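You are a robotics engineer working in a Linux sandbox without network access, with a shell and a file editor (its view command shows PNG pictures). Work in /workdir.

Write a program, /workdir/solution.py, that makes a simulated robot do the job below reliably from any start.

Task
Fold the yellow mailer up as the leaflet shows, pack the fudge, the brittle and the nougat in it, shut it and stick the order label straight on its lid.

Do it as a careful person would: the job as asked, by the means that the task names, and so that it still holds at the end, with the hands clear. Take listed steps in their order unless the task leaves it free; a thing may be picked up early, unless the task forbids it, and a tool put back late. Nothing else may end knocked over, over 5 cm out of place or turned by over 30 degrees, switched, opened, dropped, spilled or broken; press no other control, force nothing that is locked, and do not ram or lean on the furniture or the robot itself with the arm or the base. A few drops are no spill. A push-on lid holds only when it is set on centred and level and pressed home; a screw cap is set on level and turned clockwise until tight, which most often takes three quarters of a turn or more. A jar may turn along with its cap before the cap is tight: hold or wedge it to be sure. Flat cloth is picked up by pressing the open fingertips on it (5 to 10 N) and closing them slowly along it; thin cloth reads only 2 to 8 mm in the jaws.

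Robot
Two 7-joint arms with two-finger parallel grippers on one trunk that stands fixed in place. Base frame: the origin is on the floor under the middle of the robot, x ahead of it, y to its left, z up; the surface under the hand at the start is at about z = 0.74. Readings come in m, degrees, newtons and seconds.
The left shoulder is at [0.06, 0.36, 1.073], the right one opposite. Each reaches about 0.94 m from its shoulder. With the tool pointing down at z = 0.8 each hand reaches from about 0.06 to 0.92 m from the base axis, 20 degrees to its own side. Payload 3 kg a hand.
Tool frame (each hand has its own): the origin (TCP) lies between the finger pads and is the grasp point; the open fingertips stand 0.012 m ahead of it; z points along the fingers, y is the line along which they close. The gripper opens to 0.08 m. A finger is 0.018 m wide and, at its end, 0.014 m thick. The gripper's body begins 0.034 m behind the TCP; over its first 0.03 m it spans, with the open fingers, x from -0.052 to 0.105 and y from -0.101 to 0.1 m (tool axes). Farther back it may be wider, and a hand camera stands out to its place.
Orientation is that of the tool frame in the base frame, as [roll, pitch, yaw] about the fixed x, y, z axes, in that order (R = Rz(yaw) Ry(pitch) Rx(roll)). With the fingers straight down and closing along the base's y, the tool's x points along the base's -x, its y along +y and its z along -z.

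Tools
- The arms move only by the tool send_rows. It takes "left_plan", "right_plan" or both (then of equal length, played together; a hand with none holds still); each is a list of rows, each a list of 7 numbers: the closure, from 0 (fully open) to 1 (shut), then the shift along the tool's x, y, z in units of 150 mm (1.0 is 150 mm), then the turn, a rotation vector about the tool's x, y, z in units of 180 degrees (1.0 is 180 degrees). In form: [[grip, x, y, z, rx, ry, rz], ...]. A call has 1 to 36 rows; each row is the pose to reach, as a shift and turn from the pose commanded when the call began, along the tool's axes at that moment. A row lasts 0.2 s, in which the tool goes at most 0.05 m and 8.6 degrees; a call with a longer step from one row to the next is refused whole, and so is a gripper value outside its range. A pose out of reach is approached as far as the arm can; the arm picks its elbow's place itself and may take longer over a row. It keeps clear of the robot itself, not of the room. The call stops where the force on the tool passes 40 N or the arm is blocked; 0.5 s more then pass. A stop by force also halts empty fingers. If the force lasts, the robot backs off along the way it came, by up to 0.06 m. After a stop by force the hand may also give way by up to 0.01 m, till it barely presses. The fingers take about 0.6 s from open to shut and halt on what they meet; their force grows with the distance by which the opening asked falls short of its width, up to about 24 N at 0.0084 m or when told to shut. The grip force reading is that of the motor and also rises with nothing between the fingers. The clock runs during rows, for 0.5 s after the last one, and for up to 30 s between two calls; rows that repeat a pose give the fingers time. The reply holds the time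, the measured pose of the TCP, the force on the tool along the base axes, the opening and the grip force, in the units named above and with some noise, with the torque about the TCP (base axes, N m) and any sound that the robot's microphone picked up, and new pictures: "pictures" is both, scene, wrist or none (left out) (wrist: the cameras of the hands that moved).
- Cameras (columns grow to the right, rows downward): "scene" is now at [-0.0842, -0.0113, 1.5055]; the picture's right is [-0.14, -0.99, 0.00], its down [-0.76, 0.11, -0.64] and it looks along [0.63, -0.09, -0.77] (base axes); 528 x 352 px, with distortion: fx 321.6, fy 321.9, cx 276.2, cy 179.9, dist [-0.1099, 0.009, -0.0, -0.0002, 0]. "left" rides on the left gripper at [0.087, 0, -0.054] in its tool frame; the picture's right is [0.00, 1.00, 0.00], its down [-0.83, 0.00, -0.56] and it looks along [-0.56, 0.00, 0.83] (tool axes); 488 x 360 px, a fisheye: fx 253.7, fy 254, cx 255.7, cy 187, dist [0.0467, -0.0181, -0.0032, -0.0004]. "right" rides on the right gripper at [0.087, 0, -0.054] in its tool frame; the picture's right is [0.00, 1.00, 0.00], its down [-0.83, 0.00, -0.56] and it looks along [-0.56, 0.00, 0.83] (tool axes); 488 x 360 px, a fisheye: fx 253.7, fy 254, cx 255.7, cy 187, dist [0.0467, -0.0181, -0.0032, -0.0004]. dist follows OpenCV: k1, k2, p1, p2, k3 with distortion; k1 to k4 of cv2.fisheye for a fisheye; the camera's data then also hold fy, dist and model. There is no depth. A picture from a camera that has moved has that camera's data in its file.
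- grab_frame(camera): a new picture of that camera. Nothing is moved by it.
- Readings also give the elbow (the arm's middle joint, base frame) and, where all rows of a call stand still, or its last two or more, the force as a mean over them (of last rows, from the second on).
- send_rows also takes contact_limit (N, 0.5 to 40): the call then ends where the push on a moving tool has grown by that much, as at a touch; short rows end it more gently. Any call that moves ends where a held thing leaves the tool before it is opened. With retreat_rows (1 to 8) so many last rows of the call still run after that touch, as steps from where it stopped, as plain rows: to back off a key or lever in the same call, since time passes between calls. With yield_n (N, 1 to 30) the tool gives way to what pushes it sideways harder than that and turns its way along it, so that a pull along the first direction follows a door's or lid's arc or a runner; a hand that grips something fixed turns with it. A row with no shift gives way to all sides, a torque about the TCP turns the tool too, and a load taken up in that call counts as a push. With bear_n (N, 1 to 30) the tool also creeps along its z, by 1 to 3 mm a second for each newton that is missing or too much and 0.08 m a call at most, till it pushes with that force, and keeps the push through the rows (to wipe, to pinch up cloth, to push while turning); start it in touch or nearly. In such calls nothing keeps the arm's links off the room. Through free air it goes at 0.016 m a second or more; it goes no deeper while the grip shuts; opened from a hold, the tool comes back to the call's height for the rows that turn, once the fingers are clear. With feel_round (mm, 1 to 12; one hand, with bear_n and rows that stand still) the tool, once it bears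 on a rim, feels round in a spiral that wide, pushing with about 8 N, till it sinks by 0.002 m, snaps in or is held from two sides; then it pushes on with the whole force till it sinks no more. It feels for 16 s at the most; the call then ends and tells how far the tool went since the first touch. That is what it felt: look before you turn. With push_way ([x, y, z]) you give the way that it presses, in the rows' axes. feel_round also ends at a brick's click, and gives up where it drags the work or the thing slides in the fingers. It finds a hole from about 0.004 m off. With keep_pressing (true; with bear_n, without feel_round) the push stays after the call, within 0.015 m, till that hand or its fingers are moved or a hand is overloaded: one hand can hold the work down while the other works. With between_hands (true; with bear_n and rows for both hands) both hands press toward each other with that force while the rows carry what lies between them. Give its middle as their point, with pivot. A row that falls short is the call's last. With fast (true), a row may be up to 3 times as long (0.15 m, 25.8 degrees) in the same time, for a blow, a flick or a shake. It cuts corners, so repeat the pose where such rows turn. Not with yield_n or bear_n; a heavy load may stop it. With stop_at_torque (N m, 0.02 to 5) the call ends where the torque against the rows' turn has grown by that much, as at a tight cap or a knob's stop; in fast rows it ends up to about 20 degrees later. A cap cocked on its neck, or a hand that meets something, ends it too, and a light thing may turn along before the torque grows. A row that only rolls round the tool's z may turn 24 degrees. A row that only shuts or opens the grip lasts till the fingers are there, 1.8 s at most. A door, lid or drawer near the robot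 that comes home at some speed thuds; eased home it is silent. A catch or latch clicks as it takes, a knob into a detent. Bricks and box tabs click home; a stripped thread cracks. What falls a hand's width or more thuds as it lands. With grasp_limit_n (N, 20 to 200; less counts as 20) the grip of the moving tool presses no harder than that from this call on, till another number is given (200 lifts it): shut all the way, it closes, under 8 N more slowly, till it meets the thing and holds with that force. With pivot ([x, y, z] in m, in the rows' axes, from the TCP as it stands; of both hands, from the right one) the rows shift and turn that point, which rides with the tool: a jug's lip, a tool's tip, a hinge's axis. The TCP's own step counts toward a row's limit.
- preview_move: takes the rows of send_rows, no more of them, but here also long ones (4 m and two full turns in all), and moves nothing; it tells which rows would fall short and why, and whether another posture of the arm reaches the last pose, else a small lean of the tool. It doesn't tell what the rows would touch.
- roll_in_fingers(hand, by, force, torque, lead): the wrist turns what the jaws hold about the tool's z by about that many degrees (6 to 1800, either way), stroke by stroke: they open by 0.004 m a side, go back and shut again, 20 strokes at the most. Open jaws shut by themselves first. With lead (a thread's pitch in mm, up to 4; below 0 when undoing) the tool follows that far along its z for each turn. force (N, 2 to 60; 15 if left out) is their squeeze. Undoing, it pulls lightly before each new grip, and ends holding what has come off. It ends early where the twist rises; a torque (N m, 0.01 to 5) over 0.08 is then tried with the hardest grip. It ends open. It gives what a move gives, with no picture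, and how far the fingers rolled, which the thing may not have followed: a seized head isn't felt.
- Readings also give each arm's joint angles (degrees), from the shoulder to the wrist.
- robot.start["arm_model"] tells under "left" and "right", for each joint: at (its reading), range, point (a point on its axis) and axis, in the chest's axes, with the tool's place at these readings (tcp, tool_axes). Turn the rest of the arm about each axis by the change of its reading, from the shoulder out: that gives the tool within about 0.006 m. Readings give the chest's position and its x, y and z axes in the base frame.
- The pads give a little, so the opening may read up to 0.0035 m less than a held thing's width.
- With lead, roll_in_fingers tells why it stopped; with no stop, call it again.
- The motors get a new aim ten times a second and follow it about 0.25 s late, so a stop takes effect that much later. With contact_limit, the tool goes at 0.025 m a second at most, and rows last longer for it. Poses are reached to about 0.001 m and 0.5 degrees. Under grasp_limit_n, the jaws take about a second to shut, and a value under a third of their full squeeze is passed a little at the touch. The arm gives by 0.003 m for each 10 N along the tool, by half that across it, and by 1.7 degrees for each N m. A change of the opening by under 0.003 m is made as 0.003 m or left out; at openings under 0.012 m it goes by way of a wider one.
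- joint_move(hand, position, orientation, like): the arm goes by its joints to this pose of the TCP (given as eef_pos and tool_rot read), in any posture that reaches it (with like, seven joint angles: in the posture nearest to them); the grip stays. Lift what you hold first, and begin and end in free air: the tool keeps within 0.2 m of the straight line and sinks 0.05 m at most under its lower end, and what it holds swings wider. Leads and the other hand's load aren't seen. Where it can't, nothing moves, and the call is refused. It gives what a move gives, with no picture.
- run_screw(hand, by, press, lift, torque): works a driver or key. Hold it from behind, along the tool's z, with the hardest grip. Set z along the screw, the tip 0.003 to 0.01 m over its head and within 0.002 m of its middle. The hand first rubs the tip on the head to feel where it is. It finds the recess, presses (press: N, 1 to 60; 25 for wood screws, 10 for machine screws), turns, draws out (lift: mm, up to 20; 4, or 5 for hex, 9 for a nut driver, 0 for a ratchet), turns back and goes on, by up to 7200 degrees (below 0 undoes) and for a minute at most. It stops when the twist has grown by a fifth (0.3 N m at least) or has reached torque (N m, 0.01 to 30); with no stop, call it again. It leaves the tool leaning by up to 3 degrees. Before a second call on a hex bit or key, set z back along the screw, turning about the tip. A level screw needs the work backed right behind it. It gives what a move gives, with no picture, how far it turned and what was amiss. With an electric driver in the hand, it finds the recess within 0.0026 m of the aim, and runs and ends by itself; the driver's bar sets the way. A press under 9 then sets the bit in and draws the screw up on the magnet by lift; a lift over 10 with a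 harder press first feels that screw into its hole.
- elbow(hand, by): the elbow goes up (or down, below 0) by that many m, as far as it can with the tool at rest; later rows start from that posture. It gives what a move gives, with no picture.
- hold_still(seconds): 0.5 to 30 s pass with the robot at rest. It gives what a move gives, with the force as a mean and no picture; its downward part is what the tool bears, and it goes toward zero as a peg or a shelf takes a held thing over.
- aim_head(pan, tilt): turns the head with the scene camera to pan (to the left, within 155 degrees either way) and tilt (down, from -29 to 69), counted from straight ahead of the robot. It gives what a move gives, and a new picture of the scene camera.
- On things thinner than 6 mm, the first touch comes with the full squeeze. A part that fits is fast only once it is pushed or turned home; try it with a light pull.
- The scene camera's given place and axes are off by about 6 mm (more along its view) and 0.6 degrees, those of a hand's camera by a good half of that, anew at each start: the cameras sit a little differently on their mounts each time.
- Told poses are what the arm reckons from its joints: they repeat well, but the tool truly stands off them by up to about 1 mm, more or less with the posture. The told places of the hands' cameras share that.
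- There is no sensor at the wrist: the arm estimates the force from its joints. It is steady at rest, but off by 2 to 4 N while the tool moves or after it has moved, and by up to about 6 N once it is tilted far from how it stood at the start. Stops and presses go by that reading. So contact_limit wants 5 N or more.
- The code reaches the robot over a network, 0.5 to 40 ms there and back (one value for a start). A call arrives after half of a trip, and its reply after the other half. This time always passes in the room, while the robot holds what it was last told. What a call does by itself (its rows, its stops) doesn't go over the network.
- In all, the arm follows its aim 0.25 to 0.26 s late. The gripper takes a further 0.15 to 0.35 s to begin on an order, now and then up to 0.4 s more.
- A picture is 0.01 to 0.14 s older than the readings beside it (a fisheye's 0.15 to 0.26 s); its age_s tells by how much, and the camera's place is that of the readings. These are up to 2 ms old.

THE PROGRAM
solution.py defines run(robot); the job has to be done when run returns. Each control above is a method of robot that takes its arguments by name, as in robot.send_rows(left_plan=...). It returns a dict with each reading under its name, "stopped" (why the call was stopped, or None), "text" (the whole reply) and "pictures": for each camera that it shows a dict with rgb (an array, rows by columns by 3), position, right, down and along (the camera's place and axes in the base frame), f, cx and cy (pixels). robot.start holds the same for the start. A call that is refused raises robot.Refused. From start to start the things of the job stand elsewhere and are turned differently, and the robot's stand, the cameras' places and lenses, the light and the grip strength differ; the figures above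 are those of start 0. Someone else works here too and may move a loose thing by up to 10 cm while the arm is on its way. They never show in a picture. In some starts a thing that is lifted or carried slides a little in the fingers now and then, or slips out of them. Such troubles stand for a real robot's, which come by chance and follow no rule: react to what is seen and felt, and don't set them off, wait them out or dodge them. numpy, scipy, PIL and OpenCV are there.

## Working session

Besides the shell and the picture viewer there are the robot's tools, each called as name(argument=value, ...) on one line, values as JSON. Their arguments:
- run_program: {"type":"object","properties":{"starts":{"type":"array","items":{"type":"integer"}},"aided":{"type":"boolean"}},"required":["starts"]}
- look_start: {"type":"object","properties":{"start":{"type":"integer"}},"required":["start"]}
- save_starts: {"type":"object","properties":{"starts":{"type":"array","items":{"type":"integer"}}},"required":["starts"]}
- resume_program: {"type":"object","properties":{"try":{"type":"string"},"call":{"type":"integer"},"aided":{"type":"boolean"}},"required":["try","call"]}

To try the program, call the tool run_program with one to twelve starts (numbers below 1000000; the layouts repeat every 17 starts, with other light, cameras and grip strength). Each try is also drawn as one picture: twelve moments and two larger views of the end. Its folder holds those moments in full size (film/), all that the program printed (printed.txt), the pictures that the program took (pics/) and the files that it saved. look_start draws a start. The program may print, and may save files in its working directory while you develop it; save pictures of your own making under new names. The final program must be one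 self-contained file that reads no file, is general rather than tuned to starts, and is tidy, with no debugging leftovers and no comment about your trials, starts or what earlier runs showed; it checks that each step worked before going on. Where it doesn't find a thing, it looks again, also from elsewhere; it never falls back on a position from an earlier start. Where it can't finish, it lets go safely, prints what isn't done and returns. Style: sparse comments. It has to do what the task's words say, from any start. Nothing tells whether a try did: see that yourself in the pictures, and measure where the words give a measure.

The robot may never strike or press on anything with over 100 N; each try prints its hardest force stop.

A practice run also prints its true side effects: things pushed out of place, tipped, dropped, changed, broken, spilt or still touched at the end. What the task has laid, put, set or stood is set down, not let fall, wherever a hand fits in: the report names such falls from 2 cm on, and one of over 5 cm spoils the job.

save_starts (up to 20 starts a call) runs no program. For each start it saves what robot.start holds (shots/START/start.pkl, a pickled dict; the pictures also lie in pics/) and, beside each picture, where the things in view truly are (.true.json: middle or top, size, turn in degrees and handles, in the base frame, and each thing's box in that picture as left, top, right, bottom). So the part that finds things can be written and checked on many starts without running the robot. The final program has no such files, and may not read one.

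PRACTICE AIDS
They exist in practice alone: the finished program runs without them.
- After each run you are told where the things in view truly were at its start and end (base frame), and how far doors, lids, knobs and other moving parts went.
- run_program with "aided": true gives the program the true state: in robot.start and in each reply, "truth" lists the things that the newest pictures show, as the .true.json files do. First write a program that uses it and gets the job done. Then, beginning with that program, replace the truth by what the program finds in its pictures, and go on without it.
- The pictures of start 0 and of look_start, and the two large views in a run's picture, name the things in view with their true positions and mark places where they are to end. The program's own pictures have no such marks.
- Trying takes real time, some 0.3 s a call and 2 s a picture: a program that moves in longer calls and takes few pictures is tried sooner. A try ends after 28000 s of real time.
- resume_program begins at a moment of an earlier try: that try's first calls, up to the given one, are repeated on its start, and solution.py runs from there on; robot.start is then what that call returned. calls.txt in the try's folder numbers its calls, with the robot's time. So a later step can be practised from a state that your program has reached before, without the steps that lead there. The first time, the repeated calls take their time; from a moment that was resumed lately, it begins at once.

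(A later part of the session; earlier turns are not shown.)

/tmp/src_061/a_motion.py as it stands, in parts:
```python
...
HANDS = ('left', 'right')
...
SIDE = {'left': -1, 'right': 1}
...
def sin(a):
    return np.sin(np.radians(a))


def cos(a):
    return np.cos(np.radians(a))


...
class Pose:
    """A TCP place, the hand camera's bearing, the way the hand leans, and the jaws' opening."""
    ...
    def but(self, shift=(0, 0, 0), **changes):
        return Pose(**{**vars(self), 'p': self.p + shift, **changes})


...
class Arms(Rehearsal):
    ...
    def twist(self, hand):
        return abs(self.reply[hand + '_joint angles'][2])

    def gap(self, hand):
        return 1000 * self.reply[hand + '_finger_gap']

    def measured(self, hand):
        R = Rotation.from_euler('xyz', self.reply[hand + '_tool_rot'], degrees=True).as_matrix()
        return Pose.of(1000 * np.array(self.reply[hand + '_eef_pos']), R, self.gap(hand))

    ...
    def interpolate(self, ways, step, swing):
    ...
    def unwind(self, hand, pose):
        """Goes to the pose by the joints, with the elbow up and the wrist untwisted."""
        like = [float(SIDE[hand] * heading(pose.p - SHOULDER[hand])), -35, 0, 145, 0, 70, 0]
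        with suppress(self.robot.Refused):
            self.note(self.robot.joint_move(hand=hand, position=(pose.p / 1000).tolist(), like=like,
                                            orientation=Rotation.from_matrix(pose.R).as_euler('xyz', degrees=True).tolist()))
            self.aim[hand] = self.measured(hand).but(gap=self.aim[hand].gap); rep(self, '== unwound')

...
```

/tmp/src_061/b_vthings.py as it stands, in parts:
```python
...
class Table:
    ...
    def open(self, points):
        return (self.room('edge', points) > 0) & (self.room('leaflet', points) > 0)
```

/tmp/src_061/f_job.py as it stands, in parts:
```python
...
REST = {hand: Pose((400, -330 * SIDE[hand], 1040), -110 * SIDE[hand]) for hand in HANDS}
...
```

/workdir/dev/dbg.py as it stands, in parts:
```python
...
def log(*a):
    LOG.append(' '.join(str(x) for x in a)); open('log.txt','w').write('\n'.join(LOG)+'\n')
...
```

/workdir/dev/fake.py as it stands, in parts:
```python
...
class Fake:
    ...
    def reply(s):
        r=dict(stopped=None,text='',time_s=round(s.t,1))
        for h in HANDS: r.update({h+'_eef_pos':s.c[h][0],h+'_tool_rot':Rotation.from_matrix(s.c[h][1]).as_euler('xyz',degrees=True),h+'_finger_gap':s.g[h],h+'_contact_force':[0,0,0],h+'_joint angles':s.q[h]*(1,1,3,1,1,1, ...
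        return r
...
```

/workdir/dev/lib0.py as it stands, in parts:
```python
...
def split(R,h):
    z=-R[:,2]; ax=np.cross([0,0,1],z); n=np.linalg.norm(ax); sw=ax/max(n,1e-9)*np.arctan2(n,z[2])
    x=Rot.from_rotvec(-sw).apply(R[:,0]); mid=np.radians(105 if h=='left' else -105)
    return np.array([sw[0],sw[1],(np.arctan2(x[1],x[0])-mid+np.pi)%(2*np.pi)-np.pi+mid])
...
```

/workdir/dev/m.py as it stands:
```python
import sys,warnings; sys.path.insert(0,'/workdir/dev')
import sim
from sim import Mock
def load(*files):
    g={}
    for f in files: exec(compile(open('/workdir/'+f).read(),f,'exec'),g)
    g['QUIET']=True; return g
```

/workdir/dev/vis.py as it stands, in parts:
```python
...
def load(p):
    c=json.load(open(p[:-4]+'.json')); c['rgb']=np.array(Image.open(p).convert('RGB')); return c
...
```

```bash
cd /workdir; wc -l dev/kin.py dev/sim.py dev/ik.py dev/fake.py; cat dev/kin.py dev/sim.py; python -c "
import pickle,glob
d=pickle.load(open(sorted(glob.glob('shots/*/start.pkl'))[0],'rb'))
import json
m=d['arm_model']['right']
for k,v in m.items(): print(k,v)
"; grep -h "other arm" runs/*/log.txt | wc -l; head -c 600 runs/061_start0/calls.txt
```

```text
   21 dev/kin.py
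  180 dev/sim.py
   21 dev/ik.py
   47 dev/fake.py
  269 total
from m import *
import numpy as np, mujoco
from scipy.spatial.transform import Rotation as Rot
from scipy.optimize import differential_evolution
class Kin:
    def __init__(s,**k):
        s.r=Mock(centre=(.62,0),yaw=-90,feeder=(.6,-.9,0),**k); s.m,s.d=s.r.m,s.r.d; s.d.qpos[:7]=s.m.qpos0[:7]
        s.panels=list(sim.D)+['table']
    def angles(s,**A):
        for n,a in zip(s.r.J,s.r.adr): s.d.qpos[a]=np.radians(A.get(''.join(w[0] for w in n.split()),0))
    def put(s,h,P):
        a=s.m.joint(h+'0').qposadr[0]; s.d.qpos[a:a+3]=P.p/1000; s.d.qpos[a+3:a+7]=Rot.from_matrix(P.R).as_quat()[[3,0,1,2]]; s.d.qpos[a+7:a+9]=P.gap/2000
    def dist(s,A,Bs,skip=()):
        mujoco.mj_kinematics(s.m,s.d); out=[]
        for a in A:
            for b in Bs:
                if (a,b) in skip: continue
                x=mujoco.mj_geomDistance(s.m,s.d,s.m.geom(a).id,s.m.geom(b).id,.03,None)
                if x<.03: out.append((round(x*1000,1),a,b))
        return sorted(out) or [(30,'','')]
def parts(h,names='body box cam bracket mounta mountb diaga diagb tipa tipb'): return [h+'.'+n for n in names.split()]
"""Rough local stand-in for the robot and the mailer (development only)."""
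import numpy as np, mujoco, pickle, cv2, copy
from scipy.spatial.transform import Rotation as Rot
from PIL import Image
S0=pickle.load(open('/workdir/shots/0/start.pkl','rb')); AM=S0['arm_model']
T=1.4
def V(a): return ' '.join(f'{x/1000:.5f}' for x in np.ravel(a))
def fk(h,q):
    a=AM[h]; R=np.eye(3); t=np.array([0,0,1.073]); P=[]; A=[]
    for i in range(7):
        p=np.array(a['point'][i]); ax=np.array(a['axis'][i]); ax=ax/np.linalg.norm(ax)
        P.append(R@p+t); A.append(R@ax)
        r=cv2.Rodrigues(ax*np.radians(q[i]-a['at'][i]))[0]; t=t+R@(p-r@p); R=R@r
    return R@np.array(a['tcp'])+t,R@np.array(a['tool_axes']).T,np.array(P),np.array(A)
def ik(h,q,p,R,n=2):
    lim=np.array(AM[h]['range'])
    for _ in range(n):
        p0,R0,P,A=fk(h,q); e=np.r_[p-p0,0.3*cv2.Rodrigues(R@R0.T)[0].ravel()]
        J=np.vstack([np.cross(A,p0-P).T,0.3*A.T]); Ji=J.T@np.linalg.inv(J@J.T+1e-5*np.eye(6))
        z=np.zeros(7); z[2]=-0.01*np.radians(q[2]); z+=0.1*np.radians(np.maximum(0,lim[:,0]+15-q)-np.maximum(0,q-lim[:,1]+15))
        q=np.clip(q+np.clip(np.degrees(Ji@e+z-Ji@(J@z)),-8,8),lim[:,0],lim[:,1])
    return q,np.linalg.norm(e)
def caps(h,q):
    p,R,P,A=fk(h,q); z=R[:,2]; w=P[5]; f=-A[4]*np.sign(A[4]@(P[3]-w))*-1
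    f=(P[3]-w); f=A[4]*np.sign(A[4]@f); s=A[5]*(1 if h=='left' else 1)*SIDE
    return [(P[0],P[2],65),(P[3]-A[3]*.05,P[3]+A[3]*.05,62),(w+f*.33,w+f*.21,58),(w+f*.2+s*.07,w+s*.085,32),(w-s*.01,w+s*.06,50),(w,p-z*.207,50),(p-z*.21,p-z*.135,47)]
SIDE=1
def prism(name,pts): return f'<mesh name="{name}" vertex="{V([[x,y,z] for x,y in pts for z in (-T,T)])}"/>'
EAR=[(95,62.5),(145,62.5),(149,65),(149,99),(124,114),(95,115.5)]
WING=[(87,120),(100,123),(112,132),(125,150),(135,168),(135,207),(87,224)]
FLAP=[(-81,232.7),(81,232.7),(81,266),(75,279),(62,285.5),(-62,285.5),(-75,279),(-81,266)]
def rect(u0,u1,v0,v1): return [(u0,v0),(u1,v0),(u1,v1),(u0,v1)]
def mir(P,su,sv): return [(su*u,sv*v) for u,v in P]
def panels():
    D={'floor':(None,None,None,rect(-98.3,98.3,-58.9,58.9),0),
       'front wall':('floor',(0,-58.9),(-1,0),rect(-94.9,94.9,-117.3,-58.9),190),
       'back wall':('floor',(0,58.9),(1,0),rect(-94.9,94.9,58.9,118.4),190),
       'lid':('back wall',(0,118.4),(1,0),rect(-87,87,118.4,232.7),174),
       'tuck flap':('lid',(0,232.7),(1,0),FLAP,162)}
    for n,s in (('left',-1),('right',1)):
        ax=(0,-s)
        D[n+' front ear']=('front wall',(s*94.9,-89),ax,mir(EAR,s,-1),55)
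        D[n+' back ear']=('back wall',(s*94.9,89),ax,mir(EAR,s,1),55)
        D[n+' lid wing']=('lid',(s*87,174),ax,mir(WING,s,1),104)
        D[n+' outer wall']=('floor',(s*98.3,0),ax,mir(rect(98.3,157.4,-60,60),s,1),120)
        D[n+' wall top']=(n+' outer wall',(s*157.4,0),ax,mir(rect(157.4,164.1,-56,56),s,1),112)
        D[n+' inner wall']=(n+' wall top',(s*164.1,0),ax,mir([(164.1,-56),(220.5,-53),(220.5,53),(164.1,56)],s,1),112)
    return D
D=panels()
def hand_xml(h,ct,ca):
    g=f'contype="{ct}" conaffinity="{ca}"'; x=''
    for s,n in ((1,'a'),(-1,'b')):
        x+=f'''<body name="{h}{n}" gravcomp="1"><joint name="{h}{n}" type="slide" axis="0 {s} 0" range="-0.0012 0.04" solreflimit=".003 1" solimplimit=".995 .9995 .001" damping="60" armature="0.1"/>
        <geom name="{h}.tip{n}" type="box" size="{V([8.75,7.25,9.25])}" pos="{V([0,s*7.25,2.75])}" {g} rgba=".15 .15 .15 1" mass=".02"/>
        <geom name="{h}.diag{n}" type="box" size="{V([8.75,3.5,11.75])}" pos="{V([0,s*15.9,-14.15])}" euler="{s*30} 0 0" {g} mass=".01"/>
        <geom name="{h}.mount{n}" type="box" size="{V([11,7.5,10])}" pos="{V([0,s*18.5,-31.5])}" {g} mass=".01"/></body>'''
    return f'''<body name="{h}" gravcomp="1"><inertial pos="0.01 0 -0.05" mass="2" diaginertia=".02 .02 .02"/>
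    {''.join(f'<joint name="{h}{i}" type="slide" axis="{a}" stiffness="{k}" damping="150"/>' for i,(a,k) in enumerate((("1 0 0",2200),("0 1 0",2200),("0 0 1",2500))))}
    <joint name="{h}r" type="ball" stiffness="34" damping="1.0"/>
    <geom name="{h}.body" type="mesh" mesh="body" {g}/><geom name="{h}.box" type="box" size="{V([16,18,27])}" pos="{V([-36,0,-72])}" {g} rgba=".2 .2 .2 1"/>
    <geom name="{h}.cam" type="box" size="{V([19,21,20])}" pos="{V([86,0,-55])}" {g} rgba=".2 .2 .2 1"/><geom name="{h}.bracket" type="box" size="{V([25,10,10])}" pos="{V([50,0,-80])}" {g} rgba=".2 .2 .2 1"/>{x}</body>'''
def build(centre,yaw,edge,sweets,feeder):
    def body(n):
        par,piv,ax,P,L=D[n]
        j='<freejoint name="floor"/>' if par is None else f'<joint name="{n}" pos="{V([*piv,0])}" axis="{ax[0]} {ax[1]} 0" range="-90 {141 if "t wall" in n or "k wall" in n else 175}" damping="{L*2e-5}" armature="2e-5" frictionloss="{L*1.2e-5}" solreflimit=".004 1" solimplimit=".99 .999 .001"/>'
        at=f'pos="{centre[0]} {centre[1]} {0.74+T/1000}" euler="0 0 {yaw}"' if par is None else ''
        Q=np.array(P); shape=f'type="box" size="{V([*np.ptp(Q,axis=0)/2,T])}" pos="{V([*Q.mean(0),0])}"' if n in('front wall','back wall','lid','floor') else f'type="mesh" mesh="{n}"'
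        return f'<body name="{n}" {at}>{j}<geom name="{n}" {shape} density="170" rgba=".9 .7 .1 1" contype="1" conaffinity="15"/>'+''.join(body(k) for k in D if D[k][0]==n)+'</body>'
    hull=[[sx*x,sy*y,z] for x,y,z in ((15,100,-34),(26,100,-50),(31,97,-75),(31,90,-100)) for sx in(1,-1) for sy in (1,-1)]
    arms=''.join(f'<body name="{h}c{i}" mocap="true"><geom name="{h}.arm{i}" type="capsule" size="{c[2]/1000} {np.linalg.norm(c[0]-c[1])/2}" contype="0" conaffinity="1" rgba=".85 .85 .9 1" group="{1 if i>2 else 2}"/></body>' for h in('left','right') for i,c in enumerate(caps(h,AM[h]['at'])))
    sw=''.join(f'<body name="{n}" pos="{p[0]} {p[1]} .7486" euler="0 0 {p[2]}"><freejoint/><geom name="{n}" type="box" size="{V([L/2,20,8.5])}" mass=".04" rgba="{c} 1" contype="1" conaffinity="15"/></body>' for (n,L,c),p in zip((('fudge',74,'.6 .1 .1'),('brittle',70,'.9 .4 .1'),('nougat',66,'.1 .5 .2')),sweets))
    ex=''.join(f'<exclude body1="{s} outer wall" body2="{s} inner wall"/><exclude body1="floor" body2="{s} inner wall"/><exclude body1="floor" body2="{s} wall top"/>' for s in('left','right'))
    eq=''.join(f'<joint joint1="{s}a" joint2="{s}b" solref=".004 1" solimp=".99 .999 .001"/>' for s in('left','right'))
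    ac=''.join(f'<position name="{h}{n}" joint="{h}{n}" kp="5700" forcerange="-24 24"/>' for h in('left','right') for n in 'ab')
    return f'''<mujoco><option timestep=".001" integrator="implicitfast" cone="elliptic" impratio="30" noslip_iterations="4"><flag multiccd="enable"/></option>
    <default><geom solref=".003 1" solimp=".995 .9995 .001" friction=".6" rgba=".8 .8 .8 1"/></default>
    <asset>{''.join(prism(n,D[n][3]) for n in D)}<mesh name="body" vertex="{V(hull)}"/></asset>
    <worldbody><geom name="table" type="box" size=".38 .7 .02" pos="{edge+.38} 0 .72" rgba=".3 .45 .65 1" contype="8" conaffinity="7"/>
    <geom name="feeder" type="box" size=".06 .059 .0375" pos="{feeder[0]} {feeder[1]} .7775" euler="0 0 {feeder[2]}" rgba=".1 .1 .1 1" contype="8" conaffinity="7"/>
    {body('floor')}{sw}{hand_xml('left',2,13)}{hand_xml('right',4,11)}{arms}</worldbody><contact>{ex}</contact><equality>{eq}</equality><actuator>{ac}</actuator></mujoco>'''
class Refused(Exception): pass
class Mock:
    Refused=Refused
    def __init__(s,centre=(0.55,0.1),yaw=180,edge=0.33,sweets=((.45,.55,90),(.55,.55,90),(.65,.55,90)),feeder=(0.6,-0.45,-90),angles={},verbose=True):
        s.m=m=mujoco.MjModel.from_xml_string(build(centre,yaw,edge,sweets,feeder)); s.d=mujoco.MjData(m); s.verbose=verbose
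        s.J=[n for n in D if n!='floor']; s.jid=np.array([m.joint(n).id for n in s.J]); s.adr=m.jnt_qposadr[s.jid]
        s.k0=np.array([D[n][4] for n in s.J])*2.8e-3; s.mx=np.zeros(len(s.J)); s.rest=s.mx.copy(); s.lock={}
        for n,(a,mx) in angles.items():
            i=s.J.index(n); s.d.qpos[s.adr[i]]=np.radians(a); s.mx[i]=mx; s.rest[i]=max(0,.62*(mx-12)) if mx>0 else a
        s.q={h:np.array(AM[h]['at'],float) for h in('left','right')}; s.cmd={}; s.g={h:0. for h in s.q}; s.gn=dict(s.g); s.shots=[]
        for h in s.q:
            p,R=fk(h,s.q[h])[:2]; s.cmd[h]=(p,Rot.from_matrix(R).as_matrix()); s.aim(h,*s.cmd[h]); a=m.joint(h+'0').qposadr[0]
            s.d.qpos[a:a+7]=m.qpos_spring[a:a+7]; s.d.qpos[a+7:a+9]=.04
        s.touch={}; s.gap=(9,''); s.ikerr=0; s.run(.3); s.start=s.reply()
    def aim(s,h,p,R,arm=True):
        a=s.m.joint(h+'0').qposadr[0]; s.m.qpos_spring[a:a+3]=p; s.m.qpos_spring[a+3:a+7]=Rot.from_matrix(R).as_quat()[[3,0,1,2]]
        if arm:
            s.q[h],e=ik(h,s.q[h],p,R); s.ikerr=max(getattr(s,'ikerr',0),e)
            for i,(a,b,r) in enumerate(caps(h,s.q[h])):
                k=s.m.body(f'{h}c{i}').mocapid[0]; s.d.mocap_pos[k]=(a+b)/2; mujoco.mju_quatZ2Vec(s.d.mocap_quat[k],a-b)
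    def tick(s):
        m,d=s.m,s.d; th=np.degrees(d.qpos[s.adr]); s.mx=np.maximum(s.mx,th); tg=.65*(th-12)
        s.rest=np.where(s.mx>12,np.maximum(np.maximum(s.rest,.8*tg),s.rest+(tg-s.rest)*.01/1.8),s.rest)
        m.jnt_stiffness[s.jid]=s.k0*np.clip(1-(s.mx-20)/75,.22,1); m.qpos_spring[s.adr]=np.radians(s.rest)
        for n in('left','right'):
            I=[s.J.index(n+k) for k in(' outer wall',' wall top',' inner wall')]
            if abs(th[I[0]]-90)<4 and abs(th[I].sum()-270)<5 and abs(th[I[1]]-90)<30: s.lock[n]=1
            if n in s.lock: m.jnt_stiffness[s.jid[I]]=8; m.qpos_spring[s.adr[I]]=np.pi/2; m.dof_damping[m.jnt_dofadr[s.jid[I]]]=.05
            s.gn[n]+=np.clip(s.g[n]-s.gn[n],-.017,.017)
            for f in 'ab': d.actuator(n+f).ctrl=.04*(1-s.gn[n])-(.005 if s.gn[n]>.999 else 0)
        mujoco.mj_step(m,d,10)
    def look(s):
        m,d=s.m,s.d; f=np.zeros(6); F={h:np.zeros(3) for h in s.q}
        for i in range(d.ncon):
            a,b=m.geom(d.contact.geom1[i]).name,m.geom(d.contact.geom2[i]).name
            if '.' in a or '.' in b:
                mujoco.mj_contactForce(m,d,i,f); w=d.contact.frame[i].reshape(3,3).T@f[:3]
                for n,sg in((a,-1),(b,1)):
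                    if '.' in n and 'arm' not in n: F[n.split('.')[0]]+=sg*w
                if '.' not in a: a,b=b,a
                k=a[0].upper()+a[a.index('.'):]+'>'+b; s.touch[k]=max(s.touch.get(k,0),f[0])
        s.F=F; return max(np.linalg.norm(x) for x in F.values())
    def clearance(s):
        for a in('body','box','cam','arm2','arm3','arm4','arm5','arm6'):
            for b in('body','box','cam','arm2','arm3','arm4','arm5','arm6'):
                x=mujoco.mj_geomDistance(s.m,s.d,s.m.geom('left.'+a).id,s.m.geom('right.'+b).id,.06,None)
                if x!=0 and x<s.gap[0]: s.gap=(x,a+'/'+b)
    def run(s,t):
        for _ in range(int(t*100)): s.tick()
        s.look()
    def pose(s,h): return s.d.body(h).xpos.copy(),s.d.body(h).xmat.reshape(3,3).copy()
    def reply(s,stopped=None):
        r={'stopped':stopped,'text':'','time_s':round(s.d.time,1),'pictures':{}}
        for h in s.q:
            p,R=s.pose(h); gap=s.d.joint(h+'a').qpos[0]*2
            r.update({h+'_eef_pos':p.tolist(),h+'_tool_rot':Rot.from_matrix(R).as_euler('xyz',degrees=True).tolist(),h+'_contact_force':s.F[h].tolist(),h+'_finger_gap':max(0,round(gap,4)),h+'_grip_force':abs(s.d.actuator(h+'a').force[0]),h+'_joint angles':np.round(s.q[h]).tolist()})
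        def th(n,name):
            b=s.d.body(n); R=b.xmat.reshape(3,3)
            return {'name':name,'centre':np.round(b.xpos,4).tolist(),'yaw':round(np.degrees(np.arctan2(R[1,0],R[0,0])),1),'tilt':round(np.degrees(np.arccos(min(1,R[2,2]))))}
        r['truth']=[th('floor','yellow mailer')]+[th(n,n) for n in('fudge','brittle','nougat')]+[{'name':'yellow mailer '+n,'now':round(np.degrees(s.d.qpos[a]),1)} for n,a in zip(s.J,s.adr)]
        return r
    def notes(s):
        t=' '.join(f'{k}:{v:.1f}' for k,v in s.touch.items() if '.tip' not in k or 'table' in k or 'feeder' in k or v>8)
        if s.gap[0]<.03: t+=f' GAP {s.gap[0]*1000:.0f} {s.gap[1]}'
        if s.ikerr>.004: t+=f' IK {s.ikerr*1000:.0f}'
        s.touch={}; s.gap=(9,''); s.ikerr=0; return t
    def send_rows(s,left_plan=None,right_plan=None,fast=False,**kw):
        P={}
        for h,rows in(('left',left_plan),('right',right_plan)):
            if rows:
                p,R=s.cmd[h]; P[h]=[(p,R,s.g[h])]+[(p+R@np.array(r[1:4])*.15,R@Rot.from_rotvec(np.array(r[4:])*np.pi).as_matrix(),r[0]) for r in rows]
        n=len(next(iter(P.values())))-1; stopped=None
        for i in range(n):
            dr={h:cv2.Rodrigues(P[h][i][1].T@P[h][i+1][1])[0] for h in P}
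            for h in P:
                if np.linalg.norm(P[h][i][0]-P[h][i+1][0])>.0501*(3 if fast else 1) or np.linalg.norm(dr[h])>.1505*(3 if fast else 1) and np.linalg.norm(dr[h][:2])>1e-3: raise Refused('long row')
            for k in range(1,21):
                for h in P:
                    s.g[h]=P[h][i][2] if k<20 else P[h][i+1][2]
                    s.cmd[h]=(P[h][i][0]+(P[h][i+1][0]-P[h][i][0])*k/20,P[h][i][1]@cv2.Rodrigues(dr[h]*k/20)[0]); s.aim(h,*s.cmd[h],arm=k%4==0)
                s.tick()
                if k%4==0 and s.look()>40: stopped='force'; break
            s.clearance()
            if stopped: break
        if stopped:
            for h in s.q: s.cmd[h]=s.pose(h); s.aim(h,*s.cmd[h])
        s.run(.5); return s.reply(stopped)
    def hold_still(s,seconds): s.run(seconds); return s.reply()
    def preview_move(s,**k): return {'text':'every row is in reach'}
    def shot(s,tag='',az=-60,el=25,dist=.75,at=(0,0,.05),size=(400,300),arms=False):
        m,d=s.m,s.d; R=d.body('floor').xmat.reshape(3,3); a=np.arctan2(R[1,0],R[0,0]); c=d.body('floor').xpos+Rot.from_euler('z',a).apply(at); a+=np.radians(az); e=np.radians(el)
        f=-np.array([np.cos(a)*np.cos(e),np.sin(a)*np.cos(e),np.sin(e)]); r=np.cross(f,[0,0,1]); r/=np.linalg.norm(r); dn=np.cross(f,r); W,H=size
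        x,y=np.meshgrid((np.arange(W)-W/2)/W*.6,(np.arange(H)-H/2)/W*.6); v=(f+x[...,None]*r+y[...,None]*dn).reshape(-1,3); v/=np.linalg.norm(v,axis=1)[:,None]
        gid=np.zeros(W*H,np.int32); ds=np.zeros(W*H); nr=np.zeros(W*H*3)
        mujoco.mj_multiRay(m,d,c-f*dist,v.ravel(),np.array([1,1,arms,0,0,0],np.uint8),1,-1,gid,ds,nr,W*H,5.)
        nr=nr.reshape(-1,3); L=-f*.6+dn*-.6+r*.5; sh=.55+.45*np.abs(nr@L/np.linalg.norm(L)); im=np.where(gid[:,None]>=0,m.geom_rgba[gid,:3]*sh[:,None],1).reshape(H,W,3); g=gid.reshape(H,W)
        im[1:][g[1:]!=g[:-1]]*=.45; im[:,1:][g[:,1:]!=g[:,:-1]]*=.45
        im=(im*255).astype(np.uint8).copy(); cv2.putText(im,tag,(4,14),0,.5,(200,0,0),1); s.shots.append(im)
    def sheet(s,path='/workdir/v/a.png',cols=4):
        I=s.shots+[s.shots[0]*0]*(-len(s.shots)%cols); Image.fromarray(np.vstack([np.hstack(I[i:i+cols]) for i in range(0,len(I),cols)])).save(path)
at [3.8, -18.15, 4.8, 136.42, 1.69, 61.67, 7.53]
range [[-164.0, 164.0], [-99.0, 99.0], [-164.0, 164.0], [6.0, 174.0], [-164.0, 164.0], [-33.0, 179.0], [-209.0, 119.0]]
point [[0.06, -0.36, 0.0], [0.06, -0.36, 0.0], [-0.0382, -0.3665, 0.3003], [0.0393, -0.3545, 0.3259], [0.4128, -0.3025, 0.2163], [0.4128, -0.3025, 0.2163], [0.5001, -0.2909, 0.1093]]
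axis [[0.0, 0.0, 1.0], [-0.0662, 0.9978, 0.0], [-0.3108, -0.0206, 0.9503], [-0.1453, 0.989, -0.0261], [0.8726, 0.1157, -0.4745], [-0.1315, 0.9913, -0.0001], [0.0002, -0.0001, -1.0]]
slides [False, False, False, False, False, False, False]
tcp [0.5001, -0.2909, 0.0093]
tool_axes [[-1.0, -0.0004, -0.0002], [-0.0004, 1.0, -0.0001], [0.0002, -0.0001, -1.0]]
78
1 0.9 s send_rows
2 3.5 s send_rows
3 4.5 s hold_still
4 4.5 s grab_frame
5 6.7 s send_rows
6 7.7 s hold_still
7 7.7 s grab_frame
8 7.8 s grab_frame
9 10.0 s send_rows
10 11.9 s send_rows
11 12.9 s hold_still
12 12.9 s grab_frame
13 13.0 s grab_frame
14 14.9 s send_rows
15 16.0 s hold_still
16 16.0 s grab_frame
17 16.1 s grab_frame
18 23.1 s hold_still
19 23.1 s grab_frame
20 25.2 s hold_still
21 25.2 s grab_frame
22 25.3 s grab_frame
23 26.7 s send_rows
24 28.2 s send_rows
25 29.5 s send_rows
26 30.6 s hold_still
27 30.6 s grab_frame
28 31.9 s send_rows
29 33.2 s send_rows
30 35.0 s send_rows
```

```bash
cd /workdir; cat > dev/oa.py <<'E'
import re,glob,sys,pickle,numpy as np,cv2
S0=pickle.load(open('/workdir/shots/0/start.pkl','rb')); AM=S0['arm_model']
def fk(h,q):
    a=AM[h]; R=np.eye(3); t=np.array([0,0,1.073]); P=[]; A=[]
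    for i in range(7):
        p=np.array(a['point'][i]); ax=np.array(a['axis'][i]); ax=ax/np.linalg.norm(ax)
        P.append(R@p+t); A.append(R@ax)
        r=cv2.Rodrigues(ax*np.radians(q[i]-a['at'][i]))[0]; t=t+R@(p-r@p); R=R@r
    return 1000*(R@np.array(a['tcp'])+t),R@np.array(a['tool_axes']).T,1000*np.array(P),np.array(A)
def segd(a,b,c,d):
    s=np.linspace(0,1,25)[:,None]; return np.linalg.norm((a+s*(b-a))[:,None]-(c+s*(d-c)),axis=2).min()
def segs(h,q):
    p,R,P,A=fk(h,q); z=R[:,2]
    return dict(up=(P[0],P[3]),fore=(P[3],P[5]),wr=(P[5],P[6]),fl=(P[6],p-z*103),hand=(p-z*66-R[:,1]*70,p-z*66+R[:,1]*70))
if __name__=='__main__':
  for f in sorted(glob.glob('runs/*/log.txt')):
    for l in open(f):
        if 'other arm' in l and ' l[' in l:
            ql,qr=(list(map(float,re.search(r' %s\[([-\d,]+)\]'%c,l)[1].split(','))) for c in 'lr')
            L,R=segs('left',ql),segs('right',qr)
            D=sorted((round(segd(*L[a],*R[b])),a,b) for a in L for b in R)
            print(f[5:-8],ql,qr,D[:3],'blk' if 'blocked' in l else '')
E
python dev/oa.py | sed 's/\.0//g; s/, /,/g' | tr -d "'" | cut -c1-150; python -c "
import pickle
d=pickle.load(open('shots/0/start.pkl','rb'))
print(d['arm_model']['left'])"
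```

```text
059_start14 [-31,48,65,143,66,-31,-84] [83,31,-36,135,62,26,-100] [(152,hand,hand),(156,hand,fl),(156,hand,wr)] 
061_start0 [30,25,1,136,23,15,-81] [51,34,-14,122,78,11,-59] [(131,hand,hand),(138,fl,hand),(138,wr,hand)] 
061_start0 [31,24,-2,138,29,16,-90] [34,33,6,122,78,4,-72] [(148,hand,hand),(153,fl,hand),(153,wr,hand)] 
061_start0 [31,23,-3,139,30,16,-96] [37,33,5,121,85,4,-79] [(148,hand,hand),(154,fl,hand),(154,wr,hand)] 
061_start0 [31,23,-5,139,32,18,-101] [36,34,7,121,88,2,-84] [(168,hand,hand),(176,fl,hand),(176,wr,hand)] 
061_start1 [20,57,-4,76,14,60,-155] [9,21,25,115,36,42,-102] [(162,fore,hand),(163,wr,hand),(215,fore,fl)] 
061_start12 [31,26,3,134,20,16,-74] [56,35,-20,123,73,13,-44] [(103,hand,hand),(114,fl,hand),(114,wr,hand)] 
061_start13 [8,7,23,133,47,39,-107] [14,58,16,76,-6,59,-142] [(172,hand,fore),(172,hand,wr),(220,hand,fl)] 
061_start13 [36,6,-8,133,52,43,-112] [32,58,-9,75,19,61,-154] [(172,hand,fore),(173,hand,wr),(225,fl,fore)] 
061_start13 [34,6,-7,133,52,43,-112] [32,57,-8,75,18,61,-154] [(170,hand,fore),(170,hand,wr),(221,hand,hand)] 
061_start13 [34,6,-6,133,52,43,-112] [31,58,-8,75,18,61,-154] [(176,hand,fore),(176,hand,wr),(229,fl,fore)] 
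061_start13 [34,6,-6,133,52,43,-113] [32,58,-9,75,19,61,-154] [(171,hand,fore),(172,hand,wr),(225,fl,fore)] 
061_start2 [31,29,5,130,13,17,-66] [50,33,-18,126,59,12,-30] [(104,hand,hand),(118,fl,hand),(118,wr,hand)] 
061_start3 [5,20,15,149,15,10,-92] [57,36,-12,121,26,5,17] [(104,hand,hand),(116,fl,hand),(116,wr,hand)] blk
061_start3 [34,19,-14,147,46,17,-119] [42,31,6,122,-7,27,-31] [(189,wr,fl),(189,wr,wr),(191,hand,hand)] 
061_start3 [32,20,-15,146,44,18,-120] [46,36,0,109,-6,33,56] [(110,hand,hand),(116,fl,hand),(116,wr,hand)] 
061_start3 [32,20,-15,146,44,18,-120] [46,36,0,109,-6,33,56] [(110,hand,hand),(116,fl,hand),(116,wr,hand)] 
061_start3 [36,20,-18,147,48,18,-122] [48,35,-1,109,-3,34,54] [(106,hand,hand),(108,wr,hand),(109,fl,hand)] 
061_start3 [36,20,-18,147,48,18,-122] [48,35,-1,109,-3,34,54] [(106,hand,hand),(108,wr,hand),(109,fl,hand)] 
061_start3 [34,19,-16,147,48,18,-122] [47,35,-1,109,-3,34,54] [(108,hand,hand),(115,fl,hand),(115,wr,hand)] 
061_start3 [34,19,-16,147,48,18,-122] [47,35,-1,109,-3,34,54] [(108,hand,hand),(115,fl,hand),(115,wr,hand)] 
061_start3 [34,20,-16,147,47,18,-121] [46,35,0,109,-5,33,55] [(111,hand,hand),(116,fl,hand),(116,wr,hand)] 
061_start3 [34,20,-16,147,47,18,-121] [46,35,0,109,-5,33,55] [(111,hand,hand),(116,fl,hand),(116,wr,hand)] 
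061_start4 [29,24,2,138,24,16,-88] [33,32,7,125,80,1,-68] [(140,hand,hand),(147,fl,hand),(147,wr,hand)] 
061_start7 [-24,42,58,114,-21,20,-38] [29,43,-11,107,6,30,-88] [(187,hand,fore),(188,hand,wr),(233,fl,fore)] 
061_start7 [-9,30,44,117,17,17,-64] [29,43,-10,106,5,31,-88] [(175,hand,fore),(176,hand,wr),(217,fl,fore)] 
061_start7 [-7,28,41,117,23,18,-68] [30,44,-9,105,5,31,-87] [(168,hand,fore),(169,hand,wr),(215,fl,fore)] 
061_start7 [39,31,-2,125,21,20,-72] [58,36,-28,123,69,18,-38] [(95,hand,hand),(109,fl,hand),(109,wr,hand)] 
061_start7 [39,31,-2,125,21,20,-72] [58,36,-28,123,69,18,-38] [(95,hand,hand),(109,fl,hand),(109,wr,hand)] 
061_start7 [36,23,0,128,15,25,-67] [58,36,-28,123,69,18,-38] [(104,hand,hand),(132,fl,hand),(132,wr,hand)] 
061_start7 [36,23,0,128,15,25,-67] [58,36,-28,123,69,18,-38] [(104,hand,hand),(132,fl,hand),(132,wr,hand)] 
061_start7 [36,23,0,128,15,25,-67] [58,36,-28,123,69,18,-38] [(104,hand,hand),(132,fl,hand),(132,wr,hand)] 
061_start7 [36,23,0,128,15,25,-67] [69,30,-40,129,65,22,-35] [(110,hand,hand),(120,fl,hand),(120,wr,hand)] 
061_start8 [17,62,14,68,-11,66,-164] [98,13,-57,134,77,28,-98] [(160,fore,hand),(169,wr,hand),(197,fore,fl)] 
061_start8 [42,68,-26,60,30,72,-179] [144,-12,-105,142,53,13,-90] [(160,fore,hand),(175,wr,hand),(188,fore,fl)] 
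061_start9 [4,21,18,147,6,11,-80] [54,35,-10,123,35,5,4] [(102,hand,hand),(114,fl,hand),(114,wr,hand)] blk
061_start9 [32,20,-7,146,40,15,-108] [39,30,6,124,-7,26,-35] [(172,hand,hand),(174,wr,fl),(174,wr,wr)] 
{'at': [18.62, 19.77, 2.6, 104.59, -1.07, 55.65, 21.7], 'range': [[-164.0, 164.0], [-99.0, 99.0], [-164.0, 164.0], [6.0, 174.0], [-164.0, 164.0], [-33.0, 179.0], [-209.0, 119.0]], 'point': [[0.06, 0.36, 0.0], [0.06, 0.36, 0.0], [0.1613, 0.3259, 0.2974], [0.2336, 0.2976, 0.2695], [0.5721, 0.1648, 0.121], [0.5721, 0.1648, 0.121], [0.6539, 0.1323, 0.014]], 'axis': [[0.0, 0.0, -1.0], [0.3193, 0.9477, 0.0], [-0.3205, 0.108, -0.9411], [0.3594, 0.9331, -0.0153], [-0.7674, 0.3048, 0.5641], [0.3692, 0.9294, 0.0], [-0.0002, 0.0, 1.0]], 'slides': [False, False, False, False, False, False, False], 'tcp': [0.6539, 0.1323, -0.086], 'tool_axes': [[-1.0, -0.0006, -0.0002], [-0.0006, 1.0, 0.0], [0.0002, 0.0, -1.0]]}
```

```bash
cd /workdir; RUN=061 W=200 P=1 ./lg 11 | awk '/== first_side/{c++} c==1' | sed -E 's/ L\[[^]]*\] F\[[^]]*\] g[0-9.\/]+//; s/ (lbe|lfe|llw|rlw)=-?[0-9]+//g; s/STOP stopped in //; s/ l\[.*//' | head -48; echo; RUN=059 W=200 P=1 ./lg 14 | awk '/^near/{c=1} /^(look|==)/{c=0} c==1' | sed -E 's/ (lbe|lfe|llw|rlw)=-?[0-9]+//g; s/STOP stopped in //; s/ l\[.*//; s/<[^>]*>//' | head -30
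```

```text
== first_side(1, ) 364.1 bw=78 <524,34 y-86 t0>  R[248,-5.1,100] F[-0.4,-3.3,1.4] g0.0/28
rolled 366.2 low=6 bw=78 <523,36 y-86 t9>  R[250,-4.4,100] F[-0.5,-2.7,1.5] g0.0/29
under 369.9 low=6 bw=78 <523,36 y-86 t9>  R[228,-4.7,16] F[0.4,-1.7,0.8] g0.0/28
lowered 372.6 riw=4 rwt=4 row=8 rfe=81 rbe=71 <523,35 y-85 t0>  R[227,-8.5,16] F[0.6,-1.2,1.1] g0.0/28
s92 378.8 riw=6 rwt=7 row=86 <524,35 y-86 t0>  R[111,-22,117] F[1.3,0.5,2.1] g0.0/28
open 381.1 riw=14 rwt=21 <524,35 y-85 t0>  R[111,-24,116] F[2.7,0.1,1.1] g55.8/0
flat 383.9 rwt=62 riw=47 rbe=97 <524,35 y-85 t0>  R[86,-26,66] F[1.2,-0.4,5.8] g56.1/0
astride 385.0 rwt=63 riw=50 row=88 <524,35 y-85 t0>  R[81,-26,65] F[0.6,-1.9,4.4] g44.1/0
poked 392.7 riw=48 rwt=66 row=87 <523,34 y-84 t0>  R[80,-26,64] F[2.4,-1.5,2.8] g44.1/0
down 394.9 riw=68 row=88 rwt=79 <521,35 y-83 t0>  R[81,-26,34] F[-1.5,-1.4,0.9] g41.4/2
near 396.6 riw=110 rwt=69 <522,36 y-84 t0>  R[93,-26,35] F[-0.6,-1.8,0.2] g12.9/7
row 1 (right hand): the held thing left the tool off 1 396.9 riw=110 rwt=69 <522,36 y-84 t0>  R[93,-26,35] F[-0.4,-2.1,2.5] g12.3/
palm 398.1 riw=106 rwt=70 <521,36 y-83 t0>  R[93,-26,32] F[1.1,-2.0,4.5] g14.1/2
shut 399.8 riw=111 rwt=69 <522,37 y-84 t0>  R[95,-26,32] F[0.3,-2.6,5.3] g9.6/34
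pressed 401.4 riw=111 rwt=69 <522,37 y-84 t0>  R[95,-26,32] F[3.3,-7.1,19] g9.6/34
opened 403.6 riw=100 rwt=68 <521,33 y-83 t0>  R[90,-26,32] F[0.0,-2.2,0.9] g20.1/1
home 404.5 rwt=75 <521,33 y-83 t1>  R[90,-25,32] F[-1.3,-8.6,24] g21.3/4
row 3 (right hand): the held thing left the tool off 1 406.5 riw=107 rwt=69 <522,35 y-83 t0>  R[92,-27,34] F[-0.3,-1.2,-0.1] g14.1/2
palm 407.6 riw=106 rwt=69 <521,36 y-83 t0>  R[92,-26,32] F[1.1,-1.5,7.7] g14.1/2
shut 409.4 riw=111 rwt=69 l=8 <522,37 y-83 t0>  R[94,-27,32] F[-0.2,-2.5,7.1] g9.9/35
pressed 410.8 riw=111 rwt=69 l=8 <522,37 y-84 t0>  R[94,-26,32] F[2.5,-5.9,19] g9.6/35
opened 414.0 riw=100 rwt=68 <522,33 y-83 t0>  R[90,-27,32] F[1.0,-1.1,1.7] g19.8/1
home 414.9 rwt=75 <522,33 y-83 t1>  R[90,-26,32] F[1.0,-2.8,24] g21.3/5
row 3 (right hand): the held thing left the tool off 1 416.1 riw=96 rwt=71 <522,31 y-83 t1>  R[89,-27,34] F[0.7,-1.0,0.3] g20.1/1
palm 418.1 riw=109 rwt=69 l=8 <522,37 y-83 t0>  R[94,-28,33] F[0.6,-0.8,1.9] g12.9/1
shut 419.9 riw=112 rwt=68 <524,36 y-85 t0>  R[95,-27,33] F[-1.1,-2.2,3.7] g9.3/34
pressed 421.4 riw=112 rwt=68 <524,36 y-85 t0>  R[95,-26,33] F[5.0,-6.4,20] g9.3/34
opened 425.3 riw=100 rwt=68 <522,33 y-83 t0>  R[90,-27,32] F[0.1,-1.7,0.0] g19.8/0
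home 426.3 rwt=75 <522,33 y-83 t0>  R[90,-26,31] F[0.6,-7.5,24] g21.0/5
row 3 (right hand): the held thing left the tool off 1 427.5 riw=96 rwt=71 <523,30 y-83 t1>  R[89,-27,34] F[-0.2,-1.5,0.3] g20.1/1
palm 429.1 riw=108 rwt=70 l=7 <521,36 y-83 t0>  R[93,-27,32] F[1.7,-3.2,5.8] g12.9/2
shut 430.8 riw=111 rwt=69 l=8 <523,37 y-84 t0>  R[95,-28,32] F[2.0,-3.1,6.2] g9.6/34
pressed 432.2 riw=111 rwt=69 l=8 <523,37 y-84 t0>  R[94,-27,32] F[3.7,-7.3,20] g9.6/34
opened 435.3 riw=99 rwt=69 <522,33 y-83 t0>  R[91,-27,32] F[-0.5,-1.6,2.1] g20.1/1
home 436.2 rwt=75 <522,33 y-83 t0>  R[90,-27,31] F[1.7,-6.5,23] g21.3/6
palm 438.9 riw=107 rwt=69 <522,36 y-83 t0>  R[93,-27,32] F[0.4,-3.0,7.4] g14.1/1
shut 440.7 riw=111 rwt=69 l=8 <523,37 y-83 t0>  R[94,-28,32] F[0.4,-3.4,10] g9.9/36
pressed 441.8 riw=111 rwt=69 l=8 <523,37 y-83 t0>  R[94,-28,32] F[2.4,-6.0,20] g9.9/36
opened 444.3 riw=100 rwt=68 <523,33 y-83 t0>  R[90,-27,32] F[-1.2,-1.3,1.7] g19.8/1
home 445.3 rwt=75 <523,33 y-83 t1>  R[90,-27,31] F[-0.6,-3.8,24] g21.0/5
row 3 (right hand): the held thing left the tool off 1 446.5 riw=96 rwt=71 <523,31 y-83 t0>  R[90,-28,34] F[1.0,-2.4,-0.2] g20.1/2
look#20 call 295 t=474.6 share=0.98 [0.2,-0.9,-0.0] fw=90 bw=91 l=5/6 tf=4/1 rfe=80/89 rbe=85/-1 row=88/88 rwt=94/65 riw=92/66/-21/1 low=0 lwt=1/1 liw=0/0
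== elbow 477.2 rwt=65 riw=66 l=6 <520,30 y-83 t0> 
look#21 call 302 t=480.9 share=0.97 [2.5,1.1,-0.1] riw=92/66
== pinch_front('left', -1) 480.9 l=6 riw=66 <520,30 y-83 t0> 

near 407.9 rwt=78 l=9   L[-127,60,140] F[-2.7,-2.9,0.5] g0.0 R[91,-25,36] F[0.1,-0.2,2.3] g20.1
shut 409.6 riw=110 rwt=70 l=10   L[-126,57,139] F[-2.2,-2.6,0.3] g0.0 R[95,-26,36] F[-0.5,-0.8,2.0] g9.5
pressed 411.6 riw=106 rwt=75 l=11   L[-125,57,140] F[-2.5,-2.3,-0.1] g0.0 R[96,-25,35] F[5.9,-7.3,29] g9.5
row 2 (right hand): the force on the tool passed its limit at 40 N off 6 412.5 riw=86 rwt=93 l=10   L[-126,58,139] F[-2.0,-3.8,0.0] g0.0 R[94,-24,30] F[-1.0,-0.
opened 413.8 riw=86 rwt=93 l=10   L[-127,58,140] F[-2.6,-4.1,0.0] g0.0 R[94,-24,30] F[-2.5,-2.1,15] g20.5
home 415.0 riw=86 rwt=93 l=10   L[-126,58,140] F[-2.5,-3.9,0.0] g0.0 R[94,-24,30] F[-1.2,-5.1,25] g20.5
near 583.2 liw=100 lwt=72 riw=86 rwt=93   L[-91,-25,36] F[-3.8,-1.9,7.1] g16.7 R[74,-59,42] F[-1.4,0.2,3.5] g2.7
shut 585.0 liw=108 lwt=72 riw=86 rwt=93   L[-94,-26,35] F[-0.9,-2.9,3.7] g9.5 R[74,-59,42] F[-1.4,-0.5,4.3] g2.7
pressed 586.9 liw=100 lwt=81 riw=86 rwt=93   L[-94,-25,34] F[-6.4,-7.9,29] g9.5 R[75,-59,42] F[-1.3,0.3,6.5] g3.0 heard: click, click
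row 5 (left hand): the force on the tool passed its limit at 40 N off 7 588.4 riw=86 rwt=93   L[-94,-26,30] F[-2.0,-1.7,-0.2] g20.5 R[74,-59,42] F[-0.3,0.2,0.7] g3.0
opened 589.1 riw=86 rwt=93   L[-94,-27,30] F[1.2,-9.4,15] g20.5 R[75,-58,43] F[-2.6,2.5,-0.6] g2.7
home 590.2 riw=86 rwt=93   L[-94,-27,30] F[-1.4,-12,26] g20.5 R[75,-59,42] F[-2.6,2.6,-0.8] g2.7
```

```bash
cd /workdir; for d in runs/0[3-6]*; do [ -f $d/log.txt ] && { l=$(grep -m1 -E '^(astride|poked) ' $d/log.txt | cut -c1-90); [ -n "$l" ] && echo "${d#runs/} $l clicks=$(grep -c 'heard: click' $d/log.txt) grip=$(grep -m1 -oE 'g(2|3)\.[0-9]/[0-9]+' $d/log.txt)"; }; done; sed -n '/^def latch/,/^def first/p' runs/059_start14/solution.py; ls runs/061_start11 | head -20 | tr '\n' ' '
```

```text
050_start9 astride 527.1 rwt=88 row=90 riw=92 rlw=91 rbe=90 fw=89 tf=88 l=91 bw=91 llw=91 [618,0,741  clicks=0 grip=
057_start1 astride 423.8 rwt=75 riw=38 lfe=-31 bw=81 <512,-37 y-55 t0>  L[-75,-59,46] F[-3.4,0.3,7.3] clicks=0 grip=
057_start9 astride 369.3 rwt=67 riw=47 row=87 lfe=-29 <527,-47 y-52 t0>  L[-76,-59,43] F[-0.9,2.5,6.7 clicks=0 grip=
059_start0 astride 382.3 riw=58 rwt=58 row=87 lfe=-30 <544,24 y-90 t0>  L[-75,-60,43] F[-3.5,0.1,3.1] clicks=0 grip=
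059_start14 astride 396.2 rwt=68 riw=45 lfe=-29 row=87 bw=79 <482,48 y-87 t0>  L[-75,-58,42] F[-1.4,-0 clicks=2 grip=
059_start9 astride 356.5 rwt=64 riw=47 lfe=-25 rbe=94 <525,103 y-94 t0>  L[-75,-60,43] F[-1.2,0.7,7.5 clicks=0 grip=
061_start11 astride 385.0 rwt=63 riw=50 row=88 lfe=-31 <524,35 y-85 t0>  L[-75,-59,43] F[-1.0,-2.0,5.3 clicks=0 grip=g3.0/36
061_start12 astride 379.1 riw=65 rwt=49 lfe=-31 <554,34 y-91 t0>  L[-75,-60,44] F[-1.4,1.2,7.2] g2.7/4 clicks=0 grip=g2.7/45
061_start2 astride 428.4 riw=53 rwt=61 lfe=-32 <555,-37 y-90 t0>  L[-73,-60,44] F[-2.3,0.9,6.0] g3.0/ clicks=0 grip=g3.0/31
061_start3 astride 418.5 lfe=-13 rfe=49 rbe=55 rwt=22 bw=81 <537,184 y-96 t0>  L[-75,-60,44] F[-0.7,2 clicks=0 grip=g2.9/29
061_start7 astride 634.6 rwt=64 riw=51 row=87 lfe=-32 <578,-27 y-88 t0>  L[-76,-60,43] F[0.1,0.5,6.8] clicks=0 grip=g3.5/0
061_start9 astride 369.6 riw=61 rwt=52 row=87 lfe=-17 <529,123 y-94 t0>  L[-75,-60,43] F[-3.9,1.7,5.2 clicks=0 grip=g2.9/28
def latch(a, B, side):
    """Takes the inner wall down, squeezes it to the outer one and presses until its tabs click into the slots."""
    S, hand, clicks = B.half(side), HAND[side], a.clicks
    a.go(hand, astride(S, 82, 22, 42, -7), step=6); rep(a, 'down')
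    a.go(hand, *[astride(S, 100.5 - gap / 2, 22, gap, -7) for gap in (35, 28, 21, 14, 14)]); rep(a, 'near')
    for _ in range(3):
        a.go(hand, *[astride(S, 95, 22, 0, -3)] * 6); rep(a, 'shut')
        a.go(hand, astride(S, 95, 11, 0, -3), step=1.6, patience=1); rep(a, 'pressed')
        a.go(hand, *[astride(S, 95, 12, 20)] * 5, patience=1); rep(a, 'opened')
        a.go(hand, astride(S, 95, 8, 20), step=1.6, patience=1); rep(a, 'home')
        a.go(hand, astride(S, 95, 22, 20), step=5)
        if a.clicks >= clicks + 2:
            break
    a.go(hand, astride(S, 93, 90, 30))


def first_side(a, B, side, lid=0):
calls.txt cell0.pkl cell1.pkl cell2.pkl film film.png log.txt look001.pkl look002.pkl look003.pkl look004.pkl look005.pkl look006.pkl look007.pkl look008.pkl look009.pkl look010.pkl look011.pkl look012.pkl look013.pkl 
```

```bash
cd /workdir; grep -h -oE 't=[0-9.]+,? rt=[0-9]+' runs/061_start11/log.txt | awk 'NR%4==1' | tr '\n' ';'; cat mk; cat > dev/oa1.py <<'E'
def run(robot):
    a=Arms(robot); rng=np.random.default_rng(int(abs(robot.start['left_eef_pos'][0]*1e4+robot.start['right_eef_pos'][1]*1e4))); out=[]
    def q(): return {h:a.reply[h+'_joint angles'] for h in HANDS}
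    def play(tag,ways,**k):
        q0=q(); paths=a.interpolate(ways,k.get('step',45),k.get('swing',8.3)); p0={h:(a.aim[h].p,a.aim[h].R) for h in HANDS}
        try: a.play(ways,**k); ok=True
        except Blocked: ok=False
        out.append(dict(tag=tag,q0=q0,q=q(),ok=ok,text=a.reply['text'][:600],gap={h:a.gap(h) for h in HANDS},p0=p0,paths={h:[(x.p,x.R) for x in w] for h,w in paths.items()},model=robot.start['arm_model']))
        pickle.dump(out,open('oa.pkl','wb'))
    for n in range(18):
        x=rng.uniform(470,620); y=rng.uniform(-60,60); P={}
        for h in HANDS:
            t=rng.uniform(0,360); m=rng.uniform(0,32)
            P[h]=Pose((x+rng.uniform(-70,70),y-200*SIDE[h],rng.uniform(900,940)+(rng.uniform(0,160) if rng.random()<.25 else 0)),-SIDE[h]*rng.uniform(10,200),(m*cos(t),m*sin(t)),rng.choice([0,60]))
        play('set',{h:[P[h]] for h in HANDS},step=90,swing=20,fast=True)
        play('near',{h:[P[h].but((0,185*SIDE[h],0))] for h in HANDS},step=30)
        for h in HANDS: a.aim[h]=a.measured(h).but(gap=a.aim[h].gap)
        play('back',{h:[a.aim[h].but((0,-110*SIDE[h],0))] for h in HANDS},step=90,swing=20,fast=True)
        for h in HANDS:
            if a.twist(h)>45: a.unwind(h,REST[h])
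E
./mk dev/oa1.py
```

```text
t=13.1, rt=57;t=98.7 rt=478;t=163.7 rt=795;t=272.6, rt=1322;t=314.6 rt=1520;t=480.9 rt=2859;t=703.8 rt=4101;#!/bin/bash
cd /workdir; cat src/a_motion.py src/b_vision.py src/b_vthings.py src/[c-z]_*.py dev/dbg.py "$@" > solution.py; python dev/check.py solution.py
```

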